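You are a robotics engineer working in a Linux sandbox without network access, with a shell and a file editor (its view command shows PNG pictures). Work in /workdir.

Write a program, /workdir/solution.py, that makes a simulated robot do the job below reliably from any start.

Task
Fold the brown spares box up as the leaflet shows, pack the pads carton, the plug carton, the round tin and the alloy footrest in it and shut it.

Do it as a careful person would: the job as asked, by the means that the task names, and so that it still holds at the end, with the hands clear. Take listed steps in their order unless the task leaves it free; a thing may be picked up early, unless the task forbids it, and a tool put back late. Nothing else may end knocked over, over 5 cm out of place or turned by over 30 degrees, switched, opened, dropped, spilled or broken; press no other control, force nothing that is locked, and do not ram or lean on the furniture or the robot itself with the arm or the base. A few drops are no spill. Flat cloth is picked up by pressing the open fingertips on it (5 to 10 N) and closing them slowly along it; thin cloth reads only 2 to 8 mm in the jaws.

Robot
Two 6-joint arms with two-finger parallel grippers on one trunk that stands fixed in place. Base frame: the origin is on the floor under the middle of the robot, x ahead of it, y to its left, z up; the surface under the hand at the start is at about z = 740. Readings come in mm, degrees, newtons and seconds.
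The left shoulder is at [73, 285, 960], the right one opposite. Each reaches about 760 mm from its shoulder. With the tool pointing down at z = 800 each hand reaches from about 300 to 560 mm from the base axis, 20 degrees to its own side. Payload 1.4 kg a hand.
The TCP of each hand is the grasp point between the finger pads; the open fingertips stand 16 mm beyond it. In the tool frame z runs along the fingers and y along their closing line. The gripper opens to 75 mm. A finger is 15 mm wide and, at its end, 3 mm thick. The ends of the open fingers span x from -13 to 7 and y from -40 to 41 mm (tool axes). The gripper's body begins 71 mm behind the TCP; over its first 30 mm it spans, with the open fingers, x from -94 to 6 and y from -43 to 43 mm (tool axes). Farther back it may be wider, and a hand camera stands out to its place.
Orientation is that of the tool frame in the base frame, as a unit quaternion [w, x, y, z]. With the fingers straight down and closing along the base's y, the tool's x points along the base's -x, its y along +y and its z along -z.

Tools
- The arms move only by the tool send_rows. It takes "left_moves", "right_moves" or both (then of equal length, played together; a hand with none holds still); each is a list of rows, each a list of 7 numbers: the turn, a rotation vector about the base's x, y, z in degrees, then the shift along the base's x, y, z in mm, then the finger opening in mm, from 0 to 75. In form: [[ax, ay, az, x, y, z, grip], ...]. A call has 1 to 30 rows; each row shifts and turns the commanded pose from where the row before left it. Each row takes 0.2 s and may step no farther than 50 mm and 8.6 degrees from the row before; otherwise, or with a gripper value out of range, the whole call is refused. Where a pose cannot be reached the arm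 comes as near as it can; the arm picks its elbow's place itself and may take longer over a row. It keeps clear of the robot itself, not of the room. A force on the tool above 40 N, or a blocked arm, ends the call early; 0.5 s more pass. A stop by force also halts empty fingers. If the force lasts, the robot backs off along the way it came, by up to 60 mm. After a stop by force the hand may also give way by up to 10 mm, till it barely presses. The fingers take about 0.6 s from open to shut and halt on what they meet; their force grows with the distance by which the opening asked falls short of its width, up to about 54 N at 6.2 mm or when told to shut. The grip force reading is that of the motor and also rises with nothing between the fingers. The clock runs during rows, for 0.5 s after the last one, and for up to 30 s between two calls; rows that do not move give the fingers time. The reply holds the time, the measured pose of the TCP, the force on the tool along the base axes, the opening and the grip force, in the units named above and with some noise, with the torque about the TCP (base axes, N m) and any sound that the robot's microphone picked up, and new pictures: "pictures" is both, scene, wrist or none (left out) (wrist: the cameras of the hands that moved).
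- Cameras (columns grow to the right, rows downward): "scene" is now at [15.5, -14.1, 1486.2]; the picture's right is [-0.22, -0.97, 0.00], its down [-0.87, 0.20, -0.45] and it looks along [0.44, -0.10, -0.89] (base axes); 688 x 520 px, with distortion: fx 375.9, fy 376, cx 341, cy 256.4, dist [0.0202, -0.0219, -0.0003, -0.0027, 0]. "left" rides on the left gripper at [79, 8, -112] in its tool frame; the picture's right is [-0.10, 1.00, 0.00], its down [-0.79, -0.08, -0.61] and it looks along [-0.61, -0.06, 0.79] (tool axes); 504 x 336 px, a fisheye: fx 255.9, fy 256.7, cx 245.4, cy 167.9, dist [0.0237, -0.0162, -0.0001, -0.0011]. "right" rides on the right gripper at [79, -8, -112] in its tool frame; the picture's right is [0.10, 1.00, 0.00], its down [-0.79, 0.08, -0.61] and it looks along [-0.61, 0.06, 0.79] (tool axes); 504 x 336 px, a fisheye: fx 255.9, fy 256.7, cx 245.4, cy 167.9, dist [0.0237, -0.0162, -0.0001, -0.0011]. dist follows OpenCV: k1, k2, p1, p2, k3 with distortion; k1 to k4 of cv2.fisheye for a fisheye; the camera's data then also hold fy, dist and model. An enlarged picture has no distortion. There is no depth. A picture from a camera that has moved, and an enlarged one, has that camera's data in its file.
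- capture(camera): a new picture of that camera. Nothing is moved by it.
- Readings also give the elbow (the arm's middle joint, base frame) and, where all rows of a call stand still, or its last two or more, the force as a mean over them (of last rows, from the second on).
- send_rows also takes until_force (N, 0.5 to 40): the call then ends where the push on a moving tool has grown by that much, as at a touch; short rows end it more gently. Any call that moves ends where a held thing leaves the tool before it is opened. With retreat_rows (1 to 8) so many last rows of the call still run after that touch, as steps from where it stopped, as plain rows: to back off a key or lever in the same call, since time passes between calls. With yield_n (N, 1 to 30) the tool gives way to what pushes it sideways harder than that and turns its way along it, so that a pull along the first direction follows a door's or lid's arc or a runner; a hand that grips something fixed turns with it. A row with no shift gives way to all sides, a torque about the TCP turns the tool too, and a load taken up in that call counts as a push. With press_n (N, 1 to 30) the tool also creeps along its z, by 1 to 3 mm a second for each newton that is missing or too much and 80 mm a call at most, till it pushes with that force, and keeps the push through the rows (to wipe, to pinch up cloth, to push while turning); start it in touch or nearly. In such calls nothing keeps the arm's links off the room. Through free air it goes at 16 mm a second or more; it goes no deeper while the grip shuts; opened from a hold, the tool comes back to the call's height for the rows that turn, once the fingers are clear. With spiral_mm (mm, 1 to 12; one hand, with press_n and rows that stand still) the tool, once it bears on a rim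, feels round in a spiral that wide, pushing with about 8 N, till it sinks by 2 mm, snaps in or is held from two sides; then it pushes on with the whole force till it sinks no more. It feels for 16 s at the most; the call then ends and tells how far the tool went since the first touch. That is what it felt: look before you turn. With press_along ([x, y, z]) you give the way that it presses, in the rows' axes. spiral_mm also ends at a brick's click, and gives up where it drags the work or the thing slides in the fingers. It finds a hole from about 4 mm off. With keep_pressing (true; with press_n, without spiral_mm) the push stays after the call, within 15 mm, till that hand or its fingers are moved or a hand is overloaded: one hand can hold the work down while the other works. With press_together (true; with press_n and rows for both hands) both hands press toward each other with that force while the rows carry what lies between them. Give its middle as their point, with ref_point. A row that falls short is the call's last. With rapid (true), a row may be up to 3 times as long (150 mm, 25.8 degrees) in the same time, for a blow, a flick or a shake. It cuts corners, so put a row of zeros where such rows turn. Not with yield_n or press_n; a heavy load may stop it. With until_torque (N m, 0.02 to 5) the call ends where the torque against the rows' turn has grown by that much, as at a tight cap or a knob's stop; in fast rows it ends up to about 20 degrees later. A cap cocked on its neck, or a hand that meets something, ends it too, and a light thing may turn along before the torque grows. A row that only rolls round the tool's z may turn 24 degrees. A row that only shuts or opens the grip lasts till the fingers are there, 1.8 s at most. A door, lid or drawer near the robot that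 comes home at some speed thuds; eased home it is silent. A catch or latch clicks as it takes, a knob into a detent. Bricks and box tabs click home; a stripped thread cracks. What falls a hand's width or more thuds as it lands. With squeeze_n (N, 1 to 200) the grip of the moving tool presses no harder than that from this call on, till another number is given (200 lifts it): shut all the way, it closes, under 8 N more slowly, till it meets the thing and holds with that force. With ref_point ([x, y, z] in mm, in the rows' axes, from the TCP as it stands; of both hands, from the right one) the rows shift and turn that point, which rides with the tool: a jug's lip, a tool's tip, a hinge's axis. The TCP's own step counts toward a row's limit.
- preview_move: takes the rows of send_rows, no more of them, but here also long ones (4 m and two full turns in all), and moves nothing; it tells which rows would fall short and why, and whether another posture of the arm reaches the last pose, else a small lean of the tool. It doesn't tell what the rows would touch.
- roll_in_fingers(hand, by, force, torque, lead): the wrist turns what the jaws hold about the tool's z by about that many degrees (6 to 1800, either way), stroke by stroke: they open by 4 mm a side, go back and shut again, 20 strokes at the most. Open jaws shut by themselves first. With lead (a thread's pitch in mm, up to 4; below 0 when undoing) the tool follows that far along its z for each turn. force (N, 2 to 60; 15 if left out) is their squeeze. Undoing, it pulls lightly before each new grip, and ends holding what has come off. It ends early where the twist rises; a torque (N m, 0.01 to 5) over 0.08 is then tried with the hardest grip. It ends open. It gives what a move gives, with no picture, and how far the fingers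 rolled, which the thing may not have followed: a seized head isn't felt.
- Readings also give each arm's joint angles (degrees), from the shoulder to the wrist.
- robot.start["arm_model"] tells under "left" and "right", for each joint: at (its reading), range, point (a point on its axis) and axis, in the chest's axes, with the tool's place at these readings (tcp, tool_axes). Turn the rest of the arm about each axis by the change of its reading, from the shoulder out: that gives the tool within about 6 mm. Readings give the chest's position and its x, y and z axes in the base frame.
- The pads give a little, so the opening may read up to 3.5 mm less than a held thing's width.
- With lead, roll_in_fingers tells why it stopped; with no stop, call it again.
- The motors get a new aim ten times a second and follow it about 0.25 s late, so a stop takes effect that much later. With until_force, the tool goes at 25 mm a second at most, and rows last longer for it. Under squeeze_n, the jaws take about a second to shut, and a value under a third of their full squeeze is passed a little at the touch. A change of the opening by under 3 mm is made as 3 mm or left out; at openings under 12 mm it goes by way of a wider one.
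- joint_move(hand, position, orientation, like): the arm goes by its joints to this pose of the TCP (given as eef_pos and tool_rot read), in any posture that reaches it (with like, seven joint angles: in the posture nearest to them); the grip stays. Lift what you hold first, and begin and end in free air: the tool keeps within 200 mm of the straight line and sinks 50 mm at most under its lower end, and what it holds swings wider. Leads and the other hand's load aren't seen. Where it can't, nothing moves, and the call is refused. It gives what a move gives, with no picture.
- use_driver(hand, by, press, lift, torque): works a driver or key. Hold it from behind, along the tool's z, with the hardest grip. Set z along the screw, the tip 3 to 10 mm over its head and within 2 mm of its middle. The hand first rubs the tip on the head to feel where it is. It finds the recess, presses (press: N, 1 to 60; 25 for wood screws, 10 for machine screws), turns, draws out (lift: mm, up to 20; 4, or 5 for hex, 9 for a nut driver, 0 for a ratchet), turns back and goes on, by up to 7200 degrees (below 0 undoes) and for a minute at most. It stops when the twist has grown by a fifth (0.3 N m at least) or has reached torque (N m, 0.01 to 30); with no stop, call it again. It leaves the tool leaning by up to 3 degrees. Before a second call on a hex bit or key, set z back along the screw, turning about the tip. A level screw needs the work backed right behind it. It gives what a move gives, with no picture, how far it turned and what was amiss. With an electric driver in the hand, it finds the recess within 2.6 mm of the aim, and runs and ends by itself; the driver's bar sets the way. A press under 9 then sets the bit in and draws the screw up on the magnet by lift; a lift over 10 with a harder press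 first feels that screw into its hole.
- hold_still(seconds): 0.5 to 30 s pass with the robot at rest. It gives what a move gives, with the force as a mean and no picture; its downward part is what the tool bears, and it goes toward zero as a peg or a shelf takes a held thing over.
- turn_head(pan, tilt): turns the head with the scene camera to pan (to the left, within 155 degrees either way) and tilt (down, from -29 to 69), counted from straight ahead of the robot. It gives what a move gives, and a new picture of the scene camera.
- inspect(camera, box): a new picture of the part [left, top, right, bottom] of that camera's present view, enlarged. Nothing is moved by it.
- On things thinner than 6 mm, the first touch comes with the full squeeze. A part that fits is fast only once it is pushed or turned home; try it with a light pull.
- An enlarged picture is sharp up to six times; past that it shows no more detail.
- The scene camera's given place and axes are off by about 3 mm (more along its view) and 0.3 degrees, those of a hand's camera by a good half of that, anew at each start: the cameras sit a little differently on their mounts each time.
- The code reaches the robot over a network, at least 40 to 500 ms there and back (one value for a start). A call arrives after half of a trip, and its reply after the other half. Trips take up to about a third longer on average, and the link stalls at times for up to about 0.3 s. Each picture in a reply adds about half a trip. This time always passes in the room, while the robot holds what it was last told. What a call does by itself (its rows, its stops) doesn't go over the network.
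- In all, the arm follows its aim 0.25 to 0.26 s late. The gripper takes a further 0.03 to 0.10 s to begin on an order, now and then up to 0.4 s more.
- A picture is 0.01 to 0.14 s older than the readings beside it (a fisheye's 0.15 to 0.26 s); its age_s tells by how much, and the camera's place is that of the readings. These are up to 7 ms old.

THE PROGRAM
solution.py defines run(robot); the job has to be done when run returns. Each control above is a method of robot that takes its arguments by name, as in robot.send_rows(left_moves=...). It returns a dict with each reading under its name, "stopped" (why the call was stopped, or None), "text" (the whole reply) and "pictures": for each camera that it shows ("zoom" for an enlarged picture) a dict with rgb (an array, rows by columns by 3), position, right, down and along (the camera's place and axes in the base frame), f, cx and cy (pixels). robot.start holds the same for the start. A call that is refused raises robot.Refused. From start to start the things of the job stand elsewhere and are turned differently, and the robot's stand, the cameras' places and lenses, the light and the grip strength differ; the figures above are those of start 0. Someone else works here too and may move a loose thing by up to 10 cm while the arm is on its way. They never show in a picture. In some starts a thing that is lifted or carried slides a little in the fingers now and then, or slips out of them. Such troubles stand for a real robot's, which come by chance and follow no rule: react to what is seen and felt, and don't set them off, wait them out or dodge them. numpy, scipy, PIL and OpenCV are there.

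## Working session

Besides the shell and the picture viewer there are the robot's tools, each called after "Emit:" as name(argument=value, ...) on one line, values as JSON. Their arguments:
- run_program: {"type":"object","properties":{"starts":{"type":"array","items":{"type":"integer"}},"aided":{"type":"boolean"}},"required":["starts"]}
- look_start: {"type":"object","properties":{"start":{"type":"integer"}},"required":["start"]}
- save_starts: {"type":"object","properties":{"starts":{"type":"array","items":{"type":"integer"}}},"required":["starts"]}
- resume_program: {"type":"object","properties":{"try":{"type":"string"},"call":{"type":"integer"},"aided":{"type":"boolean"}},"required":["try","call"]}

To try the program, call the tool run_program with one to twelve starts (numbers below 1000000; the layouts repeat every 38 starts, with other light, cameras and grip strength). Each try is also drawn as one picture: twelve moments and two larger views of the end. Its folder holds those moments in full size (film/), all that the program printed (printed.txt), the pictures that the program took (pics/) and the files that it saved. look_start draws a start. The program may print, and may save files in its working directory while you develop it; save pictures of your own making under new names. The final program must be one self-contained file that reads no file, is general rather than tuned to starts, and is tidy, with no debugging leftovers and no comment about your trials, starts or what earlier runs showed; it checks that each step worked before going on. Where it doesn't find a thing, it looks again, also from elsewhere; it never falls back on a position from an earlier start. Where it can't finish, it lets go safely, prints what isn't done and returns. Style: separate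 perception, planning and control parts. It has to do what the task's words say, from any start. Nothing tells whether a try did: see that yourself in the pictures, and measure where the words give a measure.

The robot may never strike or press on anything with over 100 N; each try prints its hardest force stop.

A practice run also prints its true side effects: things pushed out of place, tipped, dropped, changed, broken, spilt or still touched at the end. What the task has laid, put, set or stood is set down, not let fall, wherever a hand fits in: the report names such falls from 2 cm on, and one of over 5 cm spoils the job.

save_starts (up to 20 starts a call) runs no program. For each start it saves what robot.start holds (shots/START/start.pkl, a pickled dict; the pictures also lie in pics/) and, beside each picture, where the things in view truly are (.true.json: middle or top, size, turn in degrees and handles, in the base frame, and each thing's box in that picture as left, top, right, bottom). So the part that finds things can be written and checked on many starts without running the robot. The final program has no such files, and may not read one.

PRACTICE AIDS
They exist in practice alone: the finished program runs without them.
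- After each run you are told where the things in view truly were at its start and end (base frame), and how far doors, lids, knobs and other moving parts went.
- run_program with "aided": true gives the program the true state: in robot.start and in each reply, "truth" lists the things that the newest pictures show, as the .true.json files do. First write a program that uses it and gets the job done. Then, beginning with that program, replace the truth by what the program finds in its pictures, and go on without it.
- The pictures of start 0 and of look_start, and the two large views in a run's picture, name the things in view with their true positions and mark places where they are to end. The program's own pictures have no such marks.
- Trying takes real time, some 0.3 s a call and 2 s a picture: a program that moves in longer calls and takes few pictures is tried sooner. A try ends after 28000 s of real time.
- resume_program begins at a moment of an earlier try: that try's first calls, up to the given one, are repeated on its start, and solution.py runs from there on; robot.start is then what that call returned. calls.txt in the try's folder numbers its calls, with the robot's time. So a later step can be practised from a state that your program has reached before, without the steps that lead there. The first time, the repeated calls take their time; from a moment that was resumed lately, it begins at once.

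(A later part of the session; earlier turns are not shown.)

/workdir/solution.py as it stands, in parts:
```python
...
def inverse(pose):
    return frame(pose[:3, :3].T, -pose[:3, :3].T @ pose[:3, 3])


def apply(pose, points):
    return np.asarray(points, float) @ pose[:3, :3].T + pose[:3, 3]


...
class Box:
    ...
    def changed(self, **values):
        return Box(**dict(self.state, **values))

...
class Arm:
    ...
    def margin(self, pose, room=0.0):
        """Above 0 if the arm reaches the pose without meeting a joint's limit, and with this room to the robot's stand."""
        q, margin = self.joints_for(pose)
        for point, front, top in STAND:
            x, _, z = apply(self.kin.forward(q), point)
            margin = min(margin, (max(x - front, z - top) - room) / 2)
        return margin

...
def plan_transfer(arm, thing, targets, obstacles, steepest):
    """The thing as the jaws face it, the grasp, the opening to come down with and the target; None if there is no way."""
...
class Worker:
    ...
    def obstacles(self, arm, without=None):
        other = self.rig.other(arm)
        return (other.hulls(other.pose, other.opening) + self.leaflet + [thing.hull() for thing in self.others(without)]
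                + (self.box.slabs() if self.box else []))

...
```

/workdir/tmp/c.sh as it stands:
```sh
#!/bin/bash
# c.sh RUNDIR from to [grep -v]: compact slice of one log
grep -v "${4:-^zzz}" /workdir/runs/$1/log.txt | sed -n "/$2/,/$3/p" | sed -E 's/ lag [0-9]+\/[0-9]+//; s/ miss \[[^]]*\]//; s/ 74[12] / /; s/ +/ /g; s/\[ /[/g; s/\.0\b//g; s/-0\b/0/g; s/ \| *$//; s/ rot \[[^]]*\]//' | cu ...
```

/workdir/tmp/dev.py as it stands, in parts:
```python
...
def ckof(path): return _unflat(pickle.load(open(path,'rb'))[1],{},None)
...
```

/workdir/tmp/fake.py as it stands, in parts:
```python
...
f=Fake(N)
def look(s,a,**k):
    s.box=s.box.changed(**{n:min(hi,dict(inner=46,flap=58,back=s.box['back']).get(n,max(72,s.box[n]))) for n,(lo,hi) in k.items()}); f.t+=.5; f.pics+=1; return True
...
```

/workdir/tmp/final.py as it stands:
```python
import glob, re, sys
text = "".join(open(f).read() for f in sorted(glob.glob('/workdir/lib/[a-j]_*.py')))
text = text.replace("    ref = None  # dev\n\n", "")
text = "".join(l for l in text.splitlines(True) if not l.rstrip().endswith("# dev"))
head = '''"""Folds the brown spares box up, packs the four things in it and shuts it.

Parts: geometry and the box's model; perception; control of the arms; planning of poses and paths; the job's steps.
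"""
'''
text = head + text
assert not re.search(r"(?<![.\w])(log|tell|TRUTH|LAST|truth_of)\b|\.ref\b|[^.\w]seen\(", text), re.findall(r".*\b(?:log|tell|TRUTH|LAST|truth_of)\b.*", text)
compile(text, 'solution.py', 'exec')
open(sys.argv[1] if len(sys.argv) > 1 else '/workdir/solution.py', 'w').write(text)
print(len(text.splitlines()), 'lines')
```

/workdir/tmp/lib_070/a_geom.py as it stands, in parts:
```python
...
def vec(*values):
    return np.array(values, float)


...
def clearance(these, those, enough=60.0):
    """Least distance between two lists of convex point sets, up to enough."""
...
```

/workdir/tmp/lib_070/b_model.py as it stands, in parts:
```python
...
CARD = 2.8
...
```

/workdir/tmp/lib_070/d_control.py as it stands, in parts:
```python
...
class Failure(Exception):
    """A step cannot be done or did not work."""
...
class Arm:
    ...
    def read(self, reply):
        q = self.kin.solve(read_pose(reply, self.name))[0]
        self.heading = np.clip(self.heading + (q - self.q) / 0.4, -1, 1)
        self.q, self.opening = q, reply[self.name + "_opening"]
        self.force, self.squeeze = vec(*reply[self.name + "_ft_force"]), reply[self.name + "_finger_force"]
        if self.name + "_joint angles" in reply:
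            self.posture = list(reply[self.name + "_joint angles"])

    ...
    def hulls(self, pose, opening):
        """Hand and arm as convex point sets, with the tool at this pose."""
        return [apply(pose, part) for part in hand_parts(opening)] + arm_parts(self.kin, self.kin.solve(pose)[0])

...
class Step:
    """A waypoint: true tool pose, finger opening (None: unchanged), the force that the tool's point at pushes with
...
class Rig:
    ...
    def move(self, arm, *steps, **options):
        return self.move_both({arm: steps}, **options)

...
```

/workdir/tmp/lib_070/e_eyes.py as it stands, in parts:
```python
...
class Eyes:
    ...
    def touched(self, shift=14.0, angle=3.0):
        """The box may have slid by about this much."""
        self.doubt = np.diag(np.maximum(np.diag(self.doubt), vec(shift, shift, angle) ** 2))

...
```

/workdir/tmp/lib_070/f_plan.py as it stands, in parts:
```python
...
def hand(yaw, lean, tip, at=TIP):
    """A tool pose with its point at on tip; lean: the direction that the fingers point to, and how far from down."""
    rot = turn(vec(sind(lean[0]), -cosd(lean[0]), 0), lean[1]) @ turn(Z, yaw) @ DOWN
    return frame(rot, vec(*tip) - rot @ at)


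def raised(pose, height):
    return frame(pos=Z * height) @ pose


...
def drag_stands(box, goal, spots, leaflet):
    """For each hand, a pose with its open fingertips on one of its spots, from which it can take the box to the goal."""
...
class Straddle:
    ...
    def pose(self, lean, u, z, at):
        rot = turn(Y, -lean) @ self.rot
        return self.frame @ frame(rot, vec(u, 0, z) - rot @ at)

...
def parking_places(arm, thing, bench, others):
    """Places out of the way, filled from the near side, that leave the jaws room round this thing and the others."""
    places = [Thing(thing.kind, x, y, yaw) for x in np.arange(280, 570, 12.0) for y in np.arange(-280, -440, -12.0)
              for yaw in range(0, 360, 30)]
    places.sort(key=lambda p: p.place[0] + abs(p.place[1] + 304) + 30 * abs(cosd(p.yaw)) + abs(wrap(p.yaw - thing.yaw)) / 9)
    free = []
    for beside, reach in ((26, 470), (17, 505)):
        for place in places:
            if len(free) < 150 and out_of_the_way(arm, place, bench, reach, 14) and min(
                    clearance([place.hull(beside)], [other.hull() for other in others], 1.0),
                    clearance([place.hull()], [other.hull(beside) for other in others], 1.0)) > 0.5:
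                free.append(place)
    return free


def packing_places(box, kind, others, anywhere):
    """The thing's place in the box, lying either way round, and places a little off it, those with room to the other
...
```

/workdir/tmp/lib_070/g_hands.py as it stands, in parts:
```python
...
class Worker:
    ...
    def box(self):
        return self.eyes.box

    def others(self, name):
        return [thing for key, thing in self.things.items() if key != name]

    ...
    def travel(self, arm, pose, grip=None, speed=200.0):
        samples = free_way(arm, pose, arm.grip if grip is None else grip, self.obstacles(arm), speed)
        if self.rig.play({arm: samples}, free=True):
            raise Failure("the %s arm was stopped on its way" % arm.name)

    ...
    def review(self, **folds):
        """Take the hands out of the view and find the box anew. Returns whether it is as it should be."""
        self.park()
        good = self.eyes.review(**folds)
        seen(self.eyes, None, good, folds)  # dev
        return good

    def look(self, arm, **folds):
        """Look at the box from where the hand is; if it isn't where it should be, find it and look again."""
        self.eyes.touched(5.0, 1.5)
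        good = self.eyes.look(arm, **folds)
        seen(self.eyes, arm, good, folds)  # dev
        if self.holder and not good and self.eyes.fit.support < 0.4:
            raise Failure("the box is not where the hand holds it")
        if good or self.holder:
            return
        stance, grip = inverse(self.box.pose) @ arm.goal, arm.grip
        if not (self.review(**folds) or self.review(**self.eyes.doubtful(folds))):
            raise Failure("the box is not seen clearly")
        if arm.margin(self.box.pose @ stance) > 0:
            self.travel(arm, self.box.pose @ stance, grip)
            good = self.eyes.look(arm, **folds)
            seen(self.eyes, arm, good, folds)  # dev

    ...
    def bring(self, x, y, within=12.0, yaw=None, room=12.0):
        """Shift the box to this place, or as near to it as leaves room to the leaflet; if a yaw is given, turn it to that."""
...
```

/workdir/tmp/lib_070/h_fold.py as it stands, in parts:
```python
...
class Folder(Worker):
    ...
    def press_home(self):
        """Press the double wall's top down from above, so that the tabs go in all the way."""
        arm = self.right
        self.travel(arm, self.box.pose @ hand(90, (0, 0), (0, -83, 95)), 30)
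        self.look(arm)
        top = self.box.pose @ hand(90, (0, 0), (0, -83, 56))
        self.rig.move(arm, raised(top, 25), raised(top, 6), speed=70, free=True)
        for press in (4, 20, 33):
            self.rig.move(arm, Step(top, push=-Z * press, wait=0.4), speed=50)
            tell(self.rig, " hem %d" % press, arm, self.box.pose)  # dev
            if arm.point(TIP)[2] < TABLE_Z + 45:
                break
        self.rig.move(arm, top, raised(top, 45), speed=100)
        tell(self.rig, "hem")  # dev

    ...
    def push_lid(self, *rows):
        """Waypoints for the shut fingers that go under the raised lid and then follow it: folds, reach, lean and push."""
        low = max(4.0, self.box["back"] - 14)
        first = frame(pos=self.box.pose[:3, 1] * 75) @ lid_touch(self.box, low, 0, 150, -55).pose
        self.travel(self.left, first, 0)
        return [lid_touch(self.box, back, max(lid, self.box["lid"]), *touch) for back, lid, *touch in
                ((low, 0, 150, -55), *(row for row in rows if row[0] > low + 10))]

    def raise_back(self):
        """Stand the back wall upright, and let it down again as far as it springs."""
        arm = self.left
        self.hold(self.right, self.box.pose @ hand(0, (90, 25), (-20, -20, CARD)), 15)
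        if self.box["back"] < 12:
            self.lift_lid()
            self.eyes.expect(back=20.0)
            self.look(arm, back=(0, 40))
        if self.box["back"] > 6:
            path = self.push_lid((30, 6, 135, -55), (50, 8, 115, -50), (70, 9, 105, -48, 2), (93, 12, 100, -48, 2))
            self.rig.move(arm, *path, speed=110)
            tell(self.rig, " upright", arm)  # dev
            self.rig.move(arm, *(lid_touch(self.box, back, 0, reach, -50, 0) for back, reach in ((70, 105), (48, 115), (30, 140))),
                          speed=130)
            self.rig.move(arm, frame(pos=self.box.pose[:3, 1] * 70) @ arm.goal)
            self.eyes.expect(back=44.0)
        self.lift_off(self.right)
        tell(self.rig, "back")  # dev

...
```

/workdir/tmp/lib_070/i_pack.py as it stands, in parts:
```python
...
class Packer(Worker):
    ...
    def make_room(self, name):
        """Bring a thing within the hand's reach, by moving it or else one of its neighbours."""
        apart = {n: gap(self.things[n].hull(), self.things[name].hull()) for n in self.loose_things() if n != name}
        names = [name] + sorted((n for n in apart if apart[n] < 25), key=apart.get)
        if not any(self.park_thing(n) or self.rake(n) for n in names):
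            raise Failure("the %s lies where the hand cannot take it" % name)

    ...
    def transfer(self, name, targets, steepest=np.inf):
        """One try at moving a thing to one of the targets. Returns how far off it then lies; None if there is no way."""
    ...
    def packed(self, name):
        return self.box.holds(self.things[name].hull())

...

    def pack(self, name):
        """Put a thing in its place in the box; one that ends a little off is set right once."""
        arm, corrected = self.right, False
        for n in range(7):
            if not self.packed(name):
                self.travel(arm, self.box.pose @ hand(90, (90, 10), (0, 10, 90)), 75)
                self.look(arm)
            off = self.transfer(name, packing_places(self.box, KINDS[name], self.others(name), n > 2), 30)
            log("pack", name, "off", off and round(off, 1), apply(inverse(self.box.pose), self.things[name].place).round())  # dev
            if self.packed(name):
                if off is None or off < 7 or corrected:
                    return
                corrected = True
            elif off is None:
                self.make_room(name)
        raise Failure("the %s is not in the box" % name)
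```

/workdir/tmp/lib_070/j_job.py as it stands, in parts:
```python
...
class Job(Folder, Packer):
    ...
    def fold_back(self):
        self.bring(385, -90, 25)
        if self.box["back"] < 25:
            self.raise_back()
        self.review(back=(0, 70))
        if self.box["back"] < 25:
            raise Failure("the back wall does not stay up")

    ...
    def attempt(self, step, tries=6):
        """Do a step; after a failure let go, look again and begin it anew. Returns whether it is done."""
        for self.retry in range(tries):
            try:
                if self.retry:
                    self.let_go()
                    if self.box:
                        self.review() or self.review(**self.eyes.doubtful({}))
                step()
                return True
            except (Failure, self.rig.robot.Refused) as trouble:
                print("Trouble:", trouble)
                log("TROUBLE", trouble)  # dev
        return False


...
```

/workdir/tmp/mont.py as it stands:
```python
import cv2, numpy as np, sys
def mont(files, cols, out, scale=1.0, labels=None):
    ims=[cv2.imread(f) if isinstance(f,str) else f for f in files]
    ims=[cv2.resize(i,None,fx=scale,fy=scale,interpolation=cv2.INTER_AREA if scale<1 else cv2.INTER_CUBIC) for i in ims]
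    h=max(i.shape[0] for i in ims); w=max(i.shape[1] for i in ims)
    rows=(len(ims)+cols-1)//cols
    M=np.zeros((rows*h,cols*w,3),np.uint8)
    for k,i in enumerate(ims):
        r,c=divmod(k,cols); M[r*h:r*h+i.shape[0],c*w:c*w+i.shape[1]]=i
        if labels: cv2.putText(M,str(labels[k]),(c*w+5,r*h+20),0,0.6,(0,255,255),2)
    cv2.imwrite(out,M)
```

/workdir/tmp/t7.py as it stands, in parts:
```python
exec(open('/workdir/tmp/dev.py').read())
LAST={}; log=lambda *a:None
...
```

View /workdir/runs/070_start114/film.png

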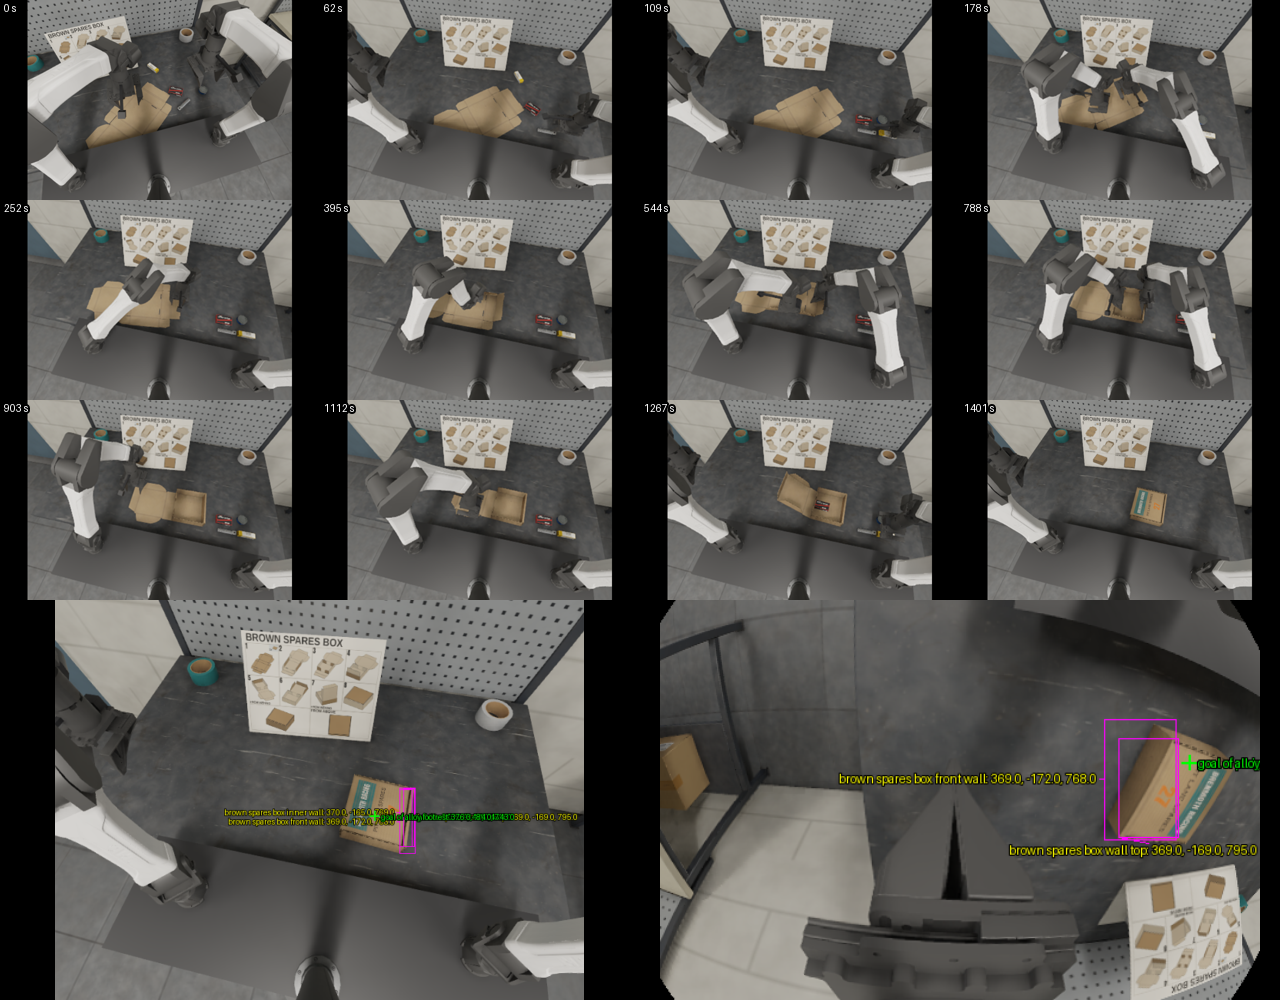

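```bash
cd /workdir; tmp/c.sh 070_start114 "palm 27" "STEP fold the lid's flap" | cut -c1-170; grep -o "\] [a-z_ ]*.*top=[0-9]*" runs/070_start114/log.txt | tail -4 | cut -c1-200; echo; tmp/c.sh 070_start129 "SOUND" "STEP fold the lid's flap" | cut -c1-170; echo; grep -B5 -A6 "set r.*STOP" runs/070_start118/log.txt | cut -c1-190; echo; grep -B5 -A4 "off.*| *.*STOP row . (right" runs/070_start130/log.txt | cut -c1-190
```

```text
[797.6] palm 27/3 z 62 r g 9.5 gF 6 tip [4 -46 20] off [7 -1 -4] F [-2 1 26] | top=81 inner=100 
[805.7] front
 look HEAD True #344 n 307 sup 0.94 chi 2 box 371 20 2.6 (369 19 2) 
 overhang 0
 look r True #347 n 113 sup 0.97 chi 5 box 372 18 2.2 (369 19 2) 
[820.1] hem 4 r g 29.9 gF 0 tip [-4 -84 55] off [-4 -1 -1] F [2 3 7]
[821.7] hem 20 r g 29.9 gF 0 tip [-7 -85 51] off [-7 -3 -5] F [1 4 21] | (369 19 743 2 1) 
[823.3] hem 33 r g 29.9 gF 0 tip [-10 -88 44] off [-10 -5 -12] F [2 3 31] | (369 19 745 2 3) inner=97 back=-2 
[826.6] hem | (369 18 2 0) top=83 back=0 
CHECKPOINT 8 352
STEP fold the lid's flap up 826.6
] palm 25/4 z 64 r g 9.5 gF 8 tip [ 3 -45 21] off [ 6 -1 -3] rot [-1 -1 3] F [-1 1 25] lag 72/13 | top=73
] palm 25/8 z 64 r g 9.2 gF 9 tip [ 3 -45 21] off [ 6 -1 -3] rot [-1 -1 3] F [ 2 3 24] lag 72/13 | top=76
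] palm 27/3 z 62 r g 9.5 gF 6 tip [ 4 -46 20] off [ 7 -1 -4] rot [-1 -1 3] F [-2 1 26] lag 77/13 | top=81
] hem | (369 18 742 2 0) top=83

 SOUND heard: click, click
[904.3] palm 25/4 z 61 r g 9.8 gF 5 tip [-2 -47 31] off [4 -2 -2] F [0 0 26] | top=80 inner=99 
[912.7] front
 look HEAD True #366 n 311 sup 0.95 chi 4 box 381 18 3.9 (380 21 4) 
 overhang 0
 look r True #369 n 105 sup 0.92 chi 6 box 381 17 3.7 (380 21 4) 
[927.8] hem 4 r g 29.8 gF 0 tip [-4 -82 54] off [-4 1 -2] F [0 1 7]
[929.5] hem 20 r g 29.8 gF 0 tip [-5 -82 50] off [-5 1 -7] F [0 0 23]
[931.2] hem 33 r g 29.8 gF 0 tip [-9 -84 42] off [-9 -1 -14] F [2 3 33] | top=85 inner=95 
[934.5] hem | inner=93 
CHECKPOINT 8 374
STEP fold the lid's flap up 934.5

   find plug carton 0.68 [ 397. -305.] 90
transfer round tin [514.  -8.] 150 grasp [ 0. 12.  0.] 3 70.0 to [ 280. -400.] 90
   find round tin 0.56 [515.  -7.] 0
[127.7] down r g 69.6 gF 0 tip [-0 1 5] off [ 2 1 -0] rot [-0 0 0] F [2 2 4] lag 15/1 |  
[131.2] got r g 49.0 gF 15 tip [-1 1 5] off [ 1 1 -1] rot [-0 0 0] F [-5 -3 4] lag 14/1 | tin(513 -9 750 -15 0) 
[139.0] set r g 49.0 gF 15 tip [-1 2 4] off [0 0 0] rot [0 0 0] F [-1 1 1] lag 0/0 | tin(276 -401 750 -75 0) STOP row 5 (right hand): F 40 N
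[144.1] off | tin(273 -400 750 -75 0) 
   find round tin 0.64 [ 274. -399.] 0
CHECKPOINT 2 51
STEP lay the blank out 149.4
   look l True #53 n 231 sup 0.99 chi 7 box 345 109 -25.1 (346 110 -25) 
   look l True #55 n 160 sup 0.98 chi 5 box 345 109 -25.1 (346 110 -25) 

transfer plug carton [ 627. -199.] -10 grasp [  0. -24.   0.] -2 48.0 to [ 280. -412.] 270
   find plug carton 0.81 [ 628. -199.] -9
[101.2] down r g 48.0 gF 0 tip [ 4 1 11] off [1 1 5] rot [ 0 -1 0] F [-15 -3  2] lag 12/2 |  
[105.3] got r g 25.6 gF 17 tip [3 1 9] off [0 1 3] rot [-0 -0 0] F [-12 -2  1] lag 10/1 |  
[112.2] set r g 25.6 gF 18 tip [ 5 1 11] off [2 2 6] rot [-0 -0 0] F [-2 2 14] lag 13/1 | plug(289 -409 750 -90 0) 
[115.1] off |  STOP row 2 (right hand): F 40 N
   find plug carton 0.82 [ 284. -418.] -90
CHECKPOINT 2 39
STEP lay the blank out 116.8
   look l True #42 n 200 sup 0.98 chi 18 box 462 209 5.5 (469 212 5) 
```

```bash
cd /workdir; python3 - <<'EOF'
def sub(path, old, new):
    s = open(path).read()
    assert s.count(old) == 1, (path, old, s.count(old))
    open(path, 'w').write(s.replace(old, new))
sub('lib/g_hands.py', '''    def look(self, arm, **folds):
        """Look at the box from where the hand is; if it isn't where it should be, find it and look again."""
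        self.eyes.touched(5.0, 1.5)
''', '''    def look(self, arm, slid=5.0, **folds):
        """Look at the box, which may have slid that far, from where the hand is; if it isn't where it should be, find it
        and look again."""
        self.eyes.touched(slid, 1.5)
''')
sub('lib/i_pack.py', '''    def pack(self, name):
        """Put a thing in its place in the box; one that ends a little off is set right once."""
        arm, corrected = self.right, False
        for n in range(7):
            if not self.packed(name):
                self.travel(arm, self.box.pose @ hand(90, (90, 10), (0, 10, 90)), 75)
                self.look(arm)
''', '''    def tidy_box(self):
        """Set right the packed things that lie far off their places."""
        for name, thing in list(self.things.items()):
            places = packing_places(self.box, thing.kind, self.others(name), False)
            if self.packed(name) and min(map(thing.off, places)) > 6:
                self.transfer(name, places, 30)

    def pack(self, name):
        """Put a thing in its place in the box; one that ends a little off is set right once."""
        arm, corrected = self.right, False
        if self.retry:
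            self.tidy_box()
        for n in range(7):
            if not self.packed(name):
                self.travel(arm, self.box.pose @ hand(90, (90, 5), (0, -35, 82)), 75)
                self.look(arm, 2.9)
''')
sub('lib/i_pack.py', '''            elif off is None:
                self.make_room(name)
''', '''            elif off is None and n in (1, 4):
                self.review()
                self.tidy_box()
            elif off is None:
                self.make_room(name)
''')
sub('lib/i_pack.py', '''        if self.retry:
            self.tidy_box()
''', '')
sub('lib/f_plan.py', 'for x in np.arange(280, 570, 12.0)', 'for x in np.arange(292, 570, 12.0)')
sub('lib/h_fold.py', 'low = max(4.0, self.box["back"] - 14)', 'low = max(6.5 + min(self.retry, 3), self.box["back"] - 14)')
sub('lib/h_fold.py', '''            self.rig.move(arm, *path, speed=110)
''', '''            if self.rig.move(arm, *path, speed=110):
                raise Failure("the fingers did not get under the lid")
''')
sub('lib/h_fold.py', '''        for press in (4, 20, 33):
            self.rig.move(arm, Step(top, push=-Z * press, wait=0.4), speed=50)
''', '''        for press in (4, 20, 33, 12, 33):
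            self.rig.move(arm, Step(top, push=(0.07 * self.box.pose[:3, 1] - Z) * press, wait=0.4), speed=50)
''')
sub('lib/j_job.py', '''        self.bring(385, -90, 25)
        if self.box["back"] < 25:
''', '''        if self.box["back"] < 8:
            self.bring(385, -90, 25)
        if self.box["back"] < 25:
''')
EOF
sed -i 's/^def look(s,a,\*\*k):/def look(s,a,**k):/' tmp/fake.py
python3 tmp/final.py; nproc; for n in 11 36 9 28 13 19 24 35; do (python3 tmp/fake.py $n check > /tmp/dry_$n.txt 2>&1) & done; wait; tail -n 8 /tmp/dry_{11,36,9,28,13,19,24,35}.txt | cut -c1-130
```

```text
2366 lines
2
==> /tmp/dry_11.txt <==
The box is folded, packed and shut.
11 dry run ended: t 1056 calls 413 pics 80 cpu 212 stage 0 leaflet [[760.0, 55.0], [904.0, 449.0]]
  near ('arms', 'travel<stand_up') 14.7

==> /tmp/dry_36.txt <==
The box is folded, packed and shut.
36 dry run ended: t 1016 calls 397 pics 76 cpu 198 stage 0 leaflet [[690.0, -180.0], [690.0, 240.0]]
  near ('arms', 'travel<stand_up') 14.7

==> /tmp/dry_9.txt <==
The box is folded, packed and shut.
9 dry run ended: t 1009 calls 395 pics 75 cpu 196 stage 0 leaflet [[567.0, 0.0], [697.0, 400.0]]
  near ('arms', 'drag<bring<fold_ears') 1.0

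==> /tmp/dry_28.txt <==
The box is folded, packed and shut.
28 dry run ended: t 1068 calls 418 pics 81 cpu 199 stage 0 leaflet [[521.0, -50.0], [543.0, 370.0]]
  near ('leaflet left part 7 boxx 362 ', 'bear<lever<crease') 9.9

==> /tmp/dry_13.txt <==
The box is folded, packed and shut.
13 dry run ended: t 997 calls 391 pics 75 cpu 190 stage 0 leaflet [[690.0, -180.0], [690.0, 240.0]]
  near ('arms', 'travel<stand_up') 15.0

==> /tmp/dry_19.txt <==
The box is folded, packed and shut.
19 dry run ended: t 1001 calls 391 pics 75 cpu 193 stage 0 leaflet [[690.0, -180.0], [690.0, 240.0]]
  near ('arms', 'travel<stand_up') 14.5

==> /tmp/dry_24.txt <==
The box is folded, packed and shut.
24 dry run ended: t 989 calls 389 pics 75 cpu 191 stage 0 leaflet [[796.0, 25.0], [724.0, 439.0]]
  near ('arms', 'drag<bring<fold_ears') 2.0

==> /tmp/dry_35.txt <==
The box is folded, packed and shut.
35 dry run ended: t 952 calls 373 pics 71 cpu 183 stage 0 leaflet [[690.0, -180.0], [690.0, 240.0]]
  near ('arms', 'travel<stand_up') 14.9
```

```bash
cd /workdir; cat > tmp/t8.py <<'EOF'
exec(open('/workdir/tmp/dev.py').read())
job=ckof(glob.glob('runs/070_start127/ck_15_*.pkl')[0]); job.eyes.box=job.box.changed(x=385,y=-89,yaw=3.8); arm=job.right
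for name,thing in job.things.items():
    places=packing_places(job.box,thing.kind,job.others(name),False)
    plan=plan_transfer(arm,thing,places,job.obstacles(arm,name),30)
    print(name,job.packed(name),round(min(map(thing.off,places)),1),plan and apply(inverse(job.box.pose),plan[3].place).round())
    if plan and job.packed(name) and min(map(thing.off,places))>6: job.things[name]=plan[3]
for x,y,yaw in ((365,-75,-10),(400,-100,8),(365,-100,8),(405,-75,-10)):
    print(round(arm.margin(job.box.changed(x=x,y=y,yaw=yaw).pose@hand(90,(90,5),(0,-35,82))),1))
EOF
python3 tmp/t8.py; grep -n "#" solution.py | grep -v "====" | cut -c1-150; awk 'length>135' solution.py | wc -l; grep -n "print(" solution.py; python3 - <<'EOF'
import ast,re
s=open('/workdir/solution.py').read(); t=ast.parse(s)
names=[n.name for n in ast.walk(t) if isinstance(n,(ast.FunctionDef,ast.ClassDef))]+[x.id for n in t.body if isinstance(n,ast.Assign) for x in ast.walk(n.targets[0]) if isinstance(x,ast.Name)]
print('unused:',[n for n in names if len(re.findall(r'\b'+n+r'\b',s))<2 and not n.startswith('__')])
print(re.findall(r'\n\n\n\n|\n\n\n    def',s))
EOF
```

```text
pads carton True 1.4 None
plug carton True 22.4 None
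round tin True 43.7 [ -3. -42.   3.]
alloy footrest False 211.3 [-55.   2.   3.]
42.4
38.4
42.0
38.1
17:# Geometry: frames, arm kinematics, cameras (mm and degrees throughout)
272:# The blank. Box frame: origin under the floor's middle, y towards the lid
368:# The things to pack, and the leaflet
434:# Perception: the box
668:# Perception: the things to pack, and the leaflet
751:# Control: the two arms
1055:# Looking: the cameras, tied to one world frame
1227:# Planning: hand poses and paths, worked out from the box as it is seen
1436:# The lid's angle and the press on it; the other hand's place, height, lean and push at the flap.
1559:# The job: moving about, looking and shifting the box
1719:# The job: folding
1724:# The palm's press on the double wall, and the jaws' squeeze and opening.
2093:# The job: finding, moving and packing the things
2247:# The job: its steps in order, each with its check
2
2356:                print("Trouble:", trouble)
2366:    print("Not done: " + "; ".join(name for name, _ in steps) if steps else "The box is folded, packed and shut.")
unused: []
[]
```

```bash
cd /workdir; cat > tmp/t9.py <<'EOF'
exec(open('/workdir/tmp/dev.py').read())
job=ckof(glob.glob('runs/070_start114/ck_6_*.pkl')[0]); L,R=job.left,job.right
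for x,y,yaw in ((400,120,-7),(400,120,9),(378,14,-7),(378,14,9),(378,14,-4),(385,90,-9)):
    box=job.box.changed(x=x,y=y,yaw=yaw); goal=box.changed(x=375,y=14,yaw=2); m=goal.pose@inverse(box.pose)
    st=drag_stands(box,goal,{L:[vec(0,115,CARD)],R:[vec(0,-100,CARD)]},job.leaflet)
    c=lambda a,b:round(clearance(L.hulls(a,75),R.hulls(b,75),80))
    l,r=st[L],st[R]
    print(x,y,yaw,'start',c(l,r),'up',c(raised(l,75),raised(r,75)),'end',c(m@l,m@r),'end up',c(raised(m@l,75),raised(m@r,75)),[round(a.margin(p)) for a,p in st.items()],[round(a.margin(m@p)) for a,p in st.items()])
EOF
python3 tmp/t9.py; grep -c "would meet the other" runs/0{63,69,70}_start*/log.txt | grep -v ":0"; for d in runs/070_start*; do sed -n '/STEP turn the ears/,/hold/p' $d/log.txt | grep -E " drag " | sed -E 's/^[^ ]* drag //; s/\|.*//' | tr -d ' \n'; echo; done
```

```text
400 120 -7 start 43 up 43 end 43 end up 43 [51, 57] [50, 56]
400 120 9 start 25 up 25 end 25 end up 25 [55, 15] [51, 46]
378 14 -7 start 43 up 43 end 43 end up 43 [48, 47] [50, 56]
378 14 9 start 31 up 31 end 25 end up 25 [52, 49] [51, 46]
378 14 -4 start 39 up 39 end 39 end up 39 [48, 49] [50, 56]
385 90 -9 start 46 up 46 end 45 end up 45 [51, 48] [50, 56]
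runs/069_start76/log.txt:4
runs/070_start130/log.txt:2
[[5.0,-13.0,-0.0]][[1.0,-3.0,-0.0]][[3.0,-3.0,-0.0]]
[[4.0,-7.0,0.0]][[-1.0,1.0,0.0]][[-2.0,-0.0,-0.0],[-4.0,0.0,-0.0]]
[[6.0,-14.0,-0.0]][[2.0,-4.0,-0.0]][[-1.0,2.0,-0.0],[-4.0,-3.0,-0.0]]
[[6.0,-10.0,0.0]][[-1.0,-0.0,0.0]][[-3.0,1.0,-0.0],[-2.0,1.0,-0.0]]
[[2.0,-3.0,-0.0],[-9.0,-9.0,-0.0]][[2.0,1.0,-0.0],[-2.0,-3.0,-0.0]][[2.0,-2.0,0.0]]
[[7.0,-13.0,-0.0]][[-0.0,-1.0,-0.0]][[5.0,-4.0,-0.0]]
[[4.0,-10.0,-0.0]][[1.0,-2.0,-0.0]][[0.0,0.0,-0.0],[-2.0,-1.0,-0.0]]
[[6.0,-13.0,-0.0]][[1.0,-5.0,-0.0]][[2.0,2.0,-0.0],[-5.0,-0.0,-0.0]]
[[3.0,-9.0,0.0]][[0.0,-1.0,0.0]][[1.0,1.0,0.0],[-3.0,-1.0,-0.0]]
[[1.0,-4.0,0.0],[-9.0,-10.0,-0.0]][[1.0,2.0,0.0],[-2.0,-3.0,-0.0]][[2.0,-5.0,-0.0]]
[[8.0,-15.0,-0.0]][[4.0,-6.0,-0.0]][[3.0,-3.0,-0.0],[-8.0,-5.0,-0.0]]
[[7.0,-11.0,-0.0]][[-1.0,-1.0,-0.0]][[-1.0,-2.0,-0.0],[-6.0,-4.0,-0.0]]
```

```bash
cd /workdir; python3 tmp/final.py; cp solution.py tmp/final_071.py; rm -rf tmp/lib_071; cp -r lib tmp/lib_071; grep -c "open(" solution.py
```

```text
2366 lines
0
```

Emit:
run_program(starts=[133,134,136,139,140,141,143,145,146,147,148,149])

```text
start 133: the program ran to its end; ended at 1688 s after 589 calls; force stops 2, the hardest at 40 N; side effects: none; picture: runs/071_start133/film.png
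truly, at the start (base frame, mm): brown spares box middle [322.0, 78.0, 741.0], turned 16.0 degrees; pads carton middle [498.0, -246.0, 750.0], turned 146.0 degrees; brown spares box inside top [322.0, 80.0, 743.0], turned 16.0 degrees; plug carton middle [496.0, -152.0, 750.0], turned 142.0 degrees; round tin middle [237.0, -187.0, 750.0], turned 63.0 degrees; alloy footrest middle [344.0, -290.0, 750.0], turned -93.0 degrees; brown spares box front wall middle [353.0, -31.0, 741.0], turned to -0.0 degrees (shut 90.0, open 0.0); brown spares box back wall middle [292.0, 187.0, 741.0], turned to -0.0 degrees (shut 90.0, open 0.0); brown spares box right side middle [436.0, 110.0, 741.0], turned to 0.0 degrees (shut 90.0, open 0.0); brown spares box left side middle [209.0, 46.0, 741.0], turned to 0.0 degrees (shut 90.0, open 0.0); brown spares box inner wall middle [369.0, -88.0, 741.0], turned to -0.0 degrees (shut 90.0, open 0.0); brown spares box wall top middle [361.0, -60.0, 741.0], turned to -0.0 degrees (shut 90.0, open 0.0); brown spares box right front ear middle [466.0, 2.0, 741.0], turned to -0.0 degrees (shut 90.0, open 0.0); brown spares box left front ear middle [239.0, -62.0, 741.0], turned to -0.0 degrees (shut 90.0, open 0.0); brown spares box right back ear middle [406.0, 219.0, 741.0], turned to 0.0 degrees (shut 90.0, open 0.0); brown spares box left back ear middle [178.0, 155.0, 741.0], turned to 0.0 degrees (shut 90.0, open 0.0)
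truly, at the end (base frame, mm): brown spares box middle [378.0, -81.0, 741.0], turned 2.0 degrees; pads carton middle [372.0, -46.0, 753.0], turned -88.0 degrees; brown spares box inside top [378.0, -80.0, 743.0], turned 2.0 degrees; plug carton middle [426.0, -74.0, 753.0], turned -89.0 degrees; round tin middle [374.0, -118.0, 753.0], turned 126.0 degrees; alloy footrest middle [320.0, -81.0, 753.0], turned -88.0 degrees; brown spares box wall top middle [381.0, -165.0, 795.0], turned to 87.6 degrees (shut 90.0, open 0.0); brown spares box front wall middle [381.0, -168.0, 768.0], turned to 89.5 degrees (shut 90.0, open 0.0); brown spares box inner wall middle [381.0, -161.0, 769.0], turned to 91.6 degrees (shut 90.0, open 0.0); brown spares box lid flap middle [381.0, -157.0, 771.0], turned to 87.5 degrees (shut 90.0, open 0.0)
truly, parts that move: brown spares box front wall turns from 90 (shut) to 0 (open) degrees: -0 at the start, -0.6 to 90.6 on the way, 89.5 at the end; brown spares box back wall turns from 90 (shut) to 0 (open) degrees: -0 at the start, -1.7 to 90.7 on the way, 88.3 at the end; brown spares box right side turns from 90 (shut) to 0 (open) degrees: 0 at the start, 0 to 147.5 on the way, 89.8 at the end; brown spares box left side turns from 90 (shut) to 0 (open) degrees: 0 at the start, 0 to 145.2 on the way, 89.8 at the end; brown spares box inner wall turns from 90 (shut) to 0 (open) degrees: -0 at the start, -0 to 124.4 on the way, 91.6 at the end; brown spares box wall top turns from 90 (shut) to 0 (open) degrees: -0 at the start, -0.7 to 89.8 on the way, 87.6 at the end; brown spares box right front ear turns from 90 (shut) to 0 (open) degrees: -0 at the start, -28.2 to 162.5 on the way, 89.6 at the end; brown spares box left front ear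 turns from 90 (shut) to 0 (open) degrees: -0 at the start, -18.3 to 164.2 on the way, 89.6 at the end
The box is folded, packed and shut.

start 134: the program ran to its end; ended at 2148 s after 732 calls; force stops 1, the hardest at 40 N; side effects: none; picture: runs/071_start134/film.png
truly, at the start (base frame, mm): brown spares box middle [378.0, 139.0, 741.0], turned -19.0 degrees; pads carton middle [538.0, -170.0, 750.0], turned 41.0 degrees; brown spares box inside top [378.0, 140.0, 743.0], turned -19.0 degrees; plug carton middle [415.0, -238.0, 750.0], turned -10.0 degrees; round tin middle [310.0, -258.0, 750.0], turned -82.0 degrees; alloy footrest middle [254.0, -166.0, 750.0], turned -84.0 degrees; brown spares box left front ear middle [230.0, 70.0, 741.0], turned to -0.0 degrees (shut 90.0, open 0.0); brown spares box front wall middle [342.0, 31.0, 741.0], turned to -0.0 degrees (shut 90.0, open 0.0); brown spares box wall top middle [332.0, 3.0, 741.0], turned to -0.0 degrees (shut 90.0, open 0.0); brown spares box inner wall middle [323.0, -25.0, 741.0], turned to -0.0 degrees (shut 90.0, open 0.0); brown spares box left side middle [266.0, 177.0, 741.0], turned to 0.0 degrees (shut 90.0, open 0.0); brown spares box right front ear middle [454.0, -6.0, 741.0], turned to -0.0 degrees (shut 90.0, open 0.0); brown spares box right side middle [490.0, 101.0, 741.0], turned to 0.0 degrees (shut 90.0, open 0.0); brown spares box left back ear middle [302.0, 283.0, 741.0], turned to 0.0 degrees (shut 90.0, open 0.0); brown spares box back wall middle [414.0, 246.0, 741.0], turned to -0.0 degrees (shut 90.0, open 0.0); brown spares box right back ear middle [526.0, 207.0, 741.0], turned to 0.0 degrees (shut 90.0, open 0.0)
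truly, at the end (base frame, mm): brown spares box middle [375.0, -85.0, 741.0], turned -4.0 degrees; pads carton middle [376.0, -48.0, 753.0], turned 85.0 degrees; brown spares box inside top [375.0, -83.0, 743.0], turned -4.0 degrees; plug carton middle [427.0, -84.0, 753.0], turned -94.0 degrees; round tin middle [369.0, -128.0, 753.0], turned 3.0 degrees; alloy footrest middle [321.0, -78.0, 753.0], turned 86.0 degrees; brown spares box wall top middle [369.0, -168.0, 795.0], turned to 88.0 degrees (shut 90.0, open 0.0); brown spares box front wall middle [369.0, -171.0, 768.0], turned to 89.5 degrees (shut 90.0, open 0.0); brown spares box inner wall middle [369.0, -164.0, 769.0], turned to 91.2 degrees (shut 90.0, open 0.0); brown spares box lid flap middle [370.0, -160.0, 768.0], turned to 86.1 degrees (shut 90.0, open 0.0)
truly, parts that move: brown spares box left front ear turns from 90 (shut) to 0 (open) degrees: -0 at the start, -17.8 to 164.6 on the way, 89.6 at the end; brown spares box front wall turns from 90 (shut) to 0 (open) degrees: -0 at the start, -0.6 to 90.6 on the way, 89.5 at the end; brown spares box wall top turns from 90 (shut) to 0 (open) degrees: -0 at the start, -0.5 to 90.4 on the way, 88 at the end; brown spares box inner wall turns from 90 (shut) to 0 (open) degrees: -0 at the start, -0 to 123.6 on the way, 91.2 at the end; brown spares box left side turns from 90 (shut) to 0 (open) degrees: 0 at the start, 0 to 145 on the way, 89.6 at the end; brown spares box right front ear turns from 90 (shut) to 0 (open) degrees: -0 at the start, -28.6 to 150.9 on the way, 89.6 at the end; brown spares box right side turns from 90 (shut) to 0 (open) degrees: 0 at the start, 0 to 147.8 on the way, 89.6 at the end; brown spares box left back ear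 turns from 90 (shut) to 0 (open) degrees: 0 at the start, -17.9 to 172.1 on the way, 90.1 at the end
Trouble: the bench cannot be cleared
Trouble: the bench cannot be cleared
Trouble: the bench cannot be cleared
The box is folded, packed and shut.

start 136: the program ran to its end; ended at 1564 s after 604 calls; force stops 2, the hardest at 40 N; side effects: none; picture: runs/071_start136/film.png
truly, at the start (base frame, mm): brown spares box middle [392.0, 269.0, 741.0], turned 14.0 degrees; pads carton middle [305.0, 60.0, 750.0], turned -10.0 degrees; brown spares box inside top [391.0, 270.0, 743.0], turned 14.0 degrees; plug carton middle [460.0, -74.0, 750.0], turned 55.0 degrees; round tin middle [403.0, -222.0, 750.0], turned 160.0 degrees; alloy footrest middle [323.0, -69.0, 750.0], turned 139.0 degrees; brown spares box left front ear middle [305.0, 131.0, 741.0], turned to -0.0 degrees (shut 90.0, open 0.0); brown spares box left side middle [277.0, 240.0, 741.0], turned to 0.0 degrees (shut 90.0, open 0.0); brown spares box inner wall middle [434.0, 101.0, 741.0], turned to -0.0 degrees (shut 90.0, open 0.0); brown spares box front wall middle [419.0, 159.0, 741.0], turned to -0.0 degrees (shut 90.0, open 0.0); brown spares box wall top middle [426.0, 130.0, 741.0], turned to -0.0 degrees (shut 90.0, open 0.0); brown spares box left back ear middle [250.0, 349.0, 741.0], turned to 0.0 degrees (shut 90.0, open 0.0); brown spares box back wall middle [364.0, 379.0, 741.0], turned to -0.0 degrees (shut 90.0, open 0.0); brown spares box right front ear middle [534.0, 188.0, 741.0], turned to -0.0 degrees (shut 90.0, open 0.0); brown spares box right side middle [507.0, 297.0, 741.0], turned to 0.0 degrees (shut 90.0, open 0.0); brown spares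 box left lid wing middle [233.0, 461.0, 741.0], turned to 0.0 degrees (shut 90.0, open 0.0)
truly, at the end (base frame, mm): brown spares box middle [394.0, -91.0, 741.0], turned -4.0 degrees; pads carton middle [393.0, -56.0, 753.0], turned -95.0 degrees; brown spares box inside top [394.0, -90.0, 743.0], turned -4.0 degrees; round tin middle [386.0, -130.0, 753.0], turned -115.0 degrees; alloy footrest middle [338.0, -82.0, 753.0], turned -95.0 degrees; brown spares box wall top middle [388.0, -175.0, 795.0], turned to 89.9 degrees (shut 90.0, open 0.0); brown spares box front wall middle [387.0, -178.0, 768.0], turned to 89.5 degrees (shut 90.0, open 0.0); brown spares box inner wall middle [388.0, -171.0, 768.0], turned to 89.3 degrees (shut 90.0, open 0.0); brown spares box lid flap middle [388.0, -166.0, 770.0], turned to 86.9 degrees (shut 90.0, open 0.0)
truly, parts that move: brown spares box left front ear turns from 90 (shut) to 0 (open) degrees: -0 at the start, -17 to 164.9 on the way, 89.6 at the end; brown spares box left side turns from 90 (shut) to 0 (open) degrees: 0 at the start, 0 to 144.8 on the way, 89.6 at the end; brown spares box inner wall turns from 90 (shut) to 0 (open) degrees: -0 at the start, -0 to 124 on the way, 89.3 at the end; brown spares box front wall turns from 90 (shut) to 0 (open) degrees: -0 at the start, -0.4 to 90.6 on the way, 89.5 at the end; brown spares box wall top turns from 90 (shut) to 0 (open) degrees: -0 at the start, -0.7 to 91.8 on the way, 89.9 at the end; brown spares box left back ear turns from 90 (shut) to 0 (open) degrees: 0 at the start, -17.1 to 172 on the way, 92.5 at the end; brown spares box back wall turns from 90 (shut) to 0 (open) degrees: -0 at the start, -1.2 to 90.6 on the way, 88 at the end; brown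 spares box right front ear turns from 90 (shut) to 0 (open) degrees: -0 at the start, -27.3 to 157.3 on the way, 89.6 at the end
The box is folded, packed and shut.

start 139: the program ran to its end; ended at 1821 s after 639 calls; force stops 2, the hardest at 40 N; side effects: none; picture: runs/071_start139/film.png
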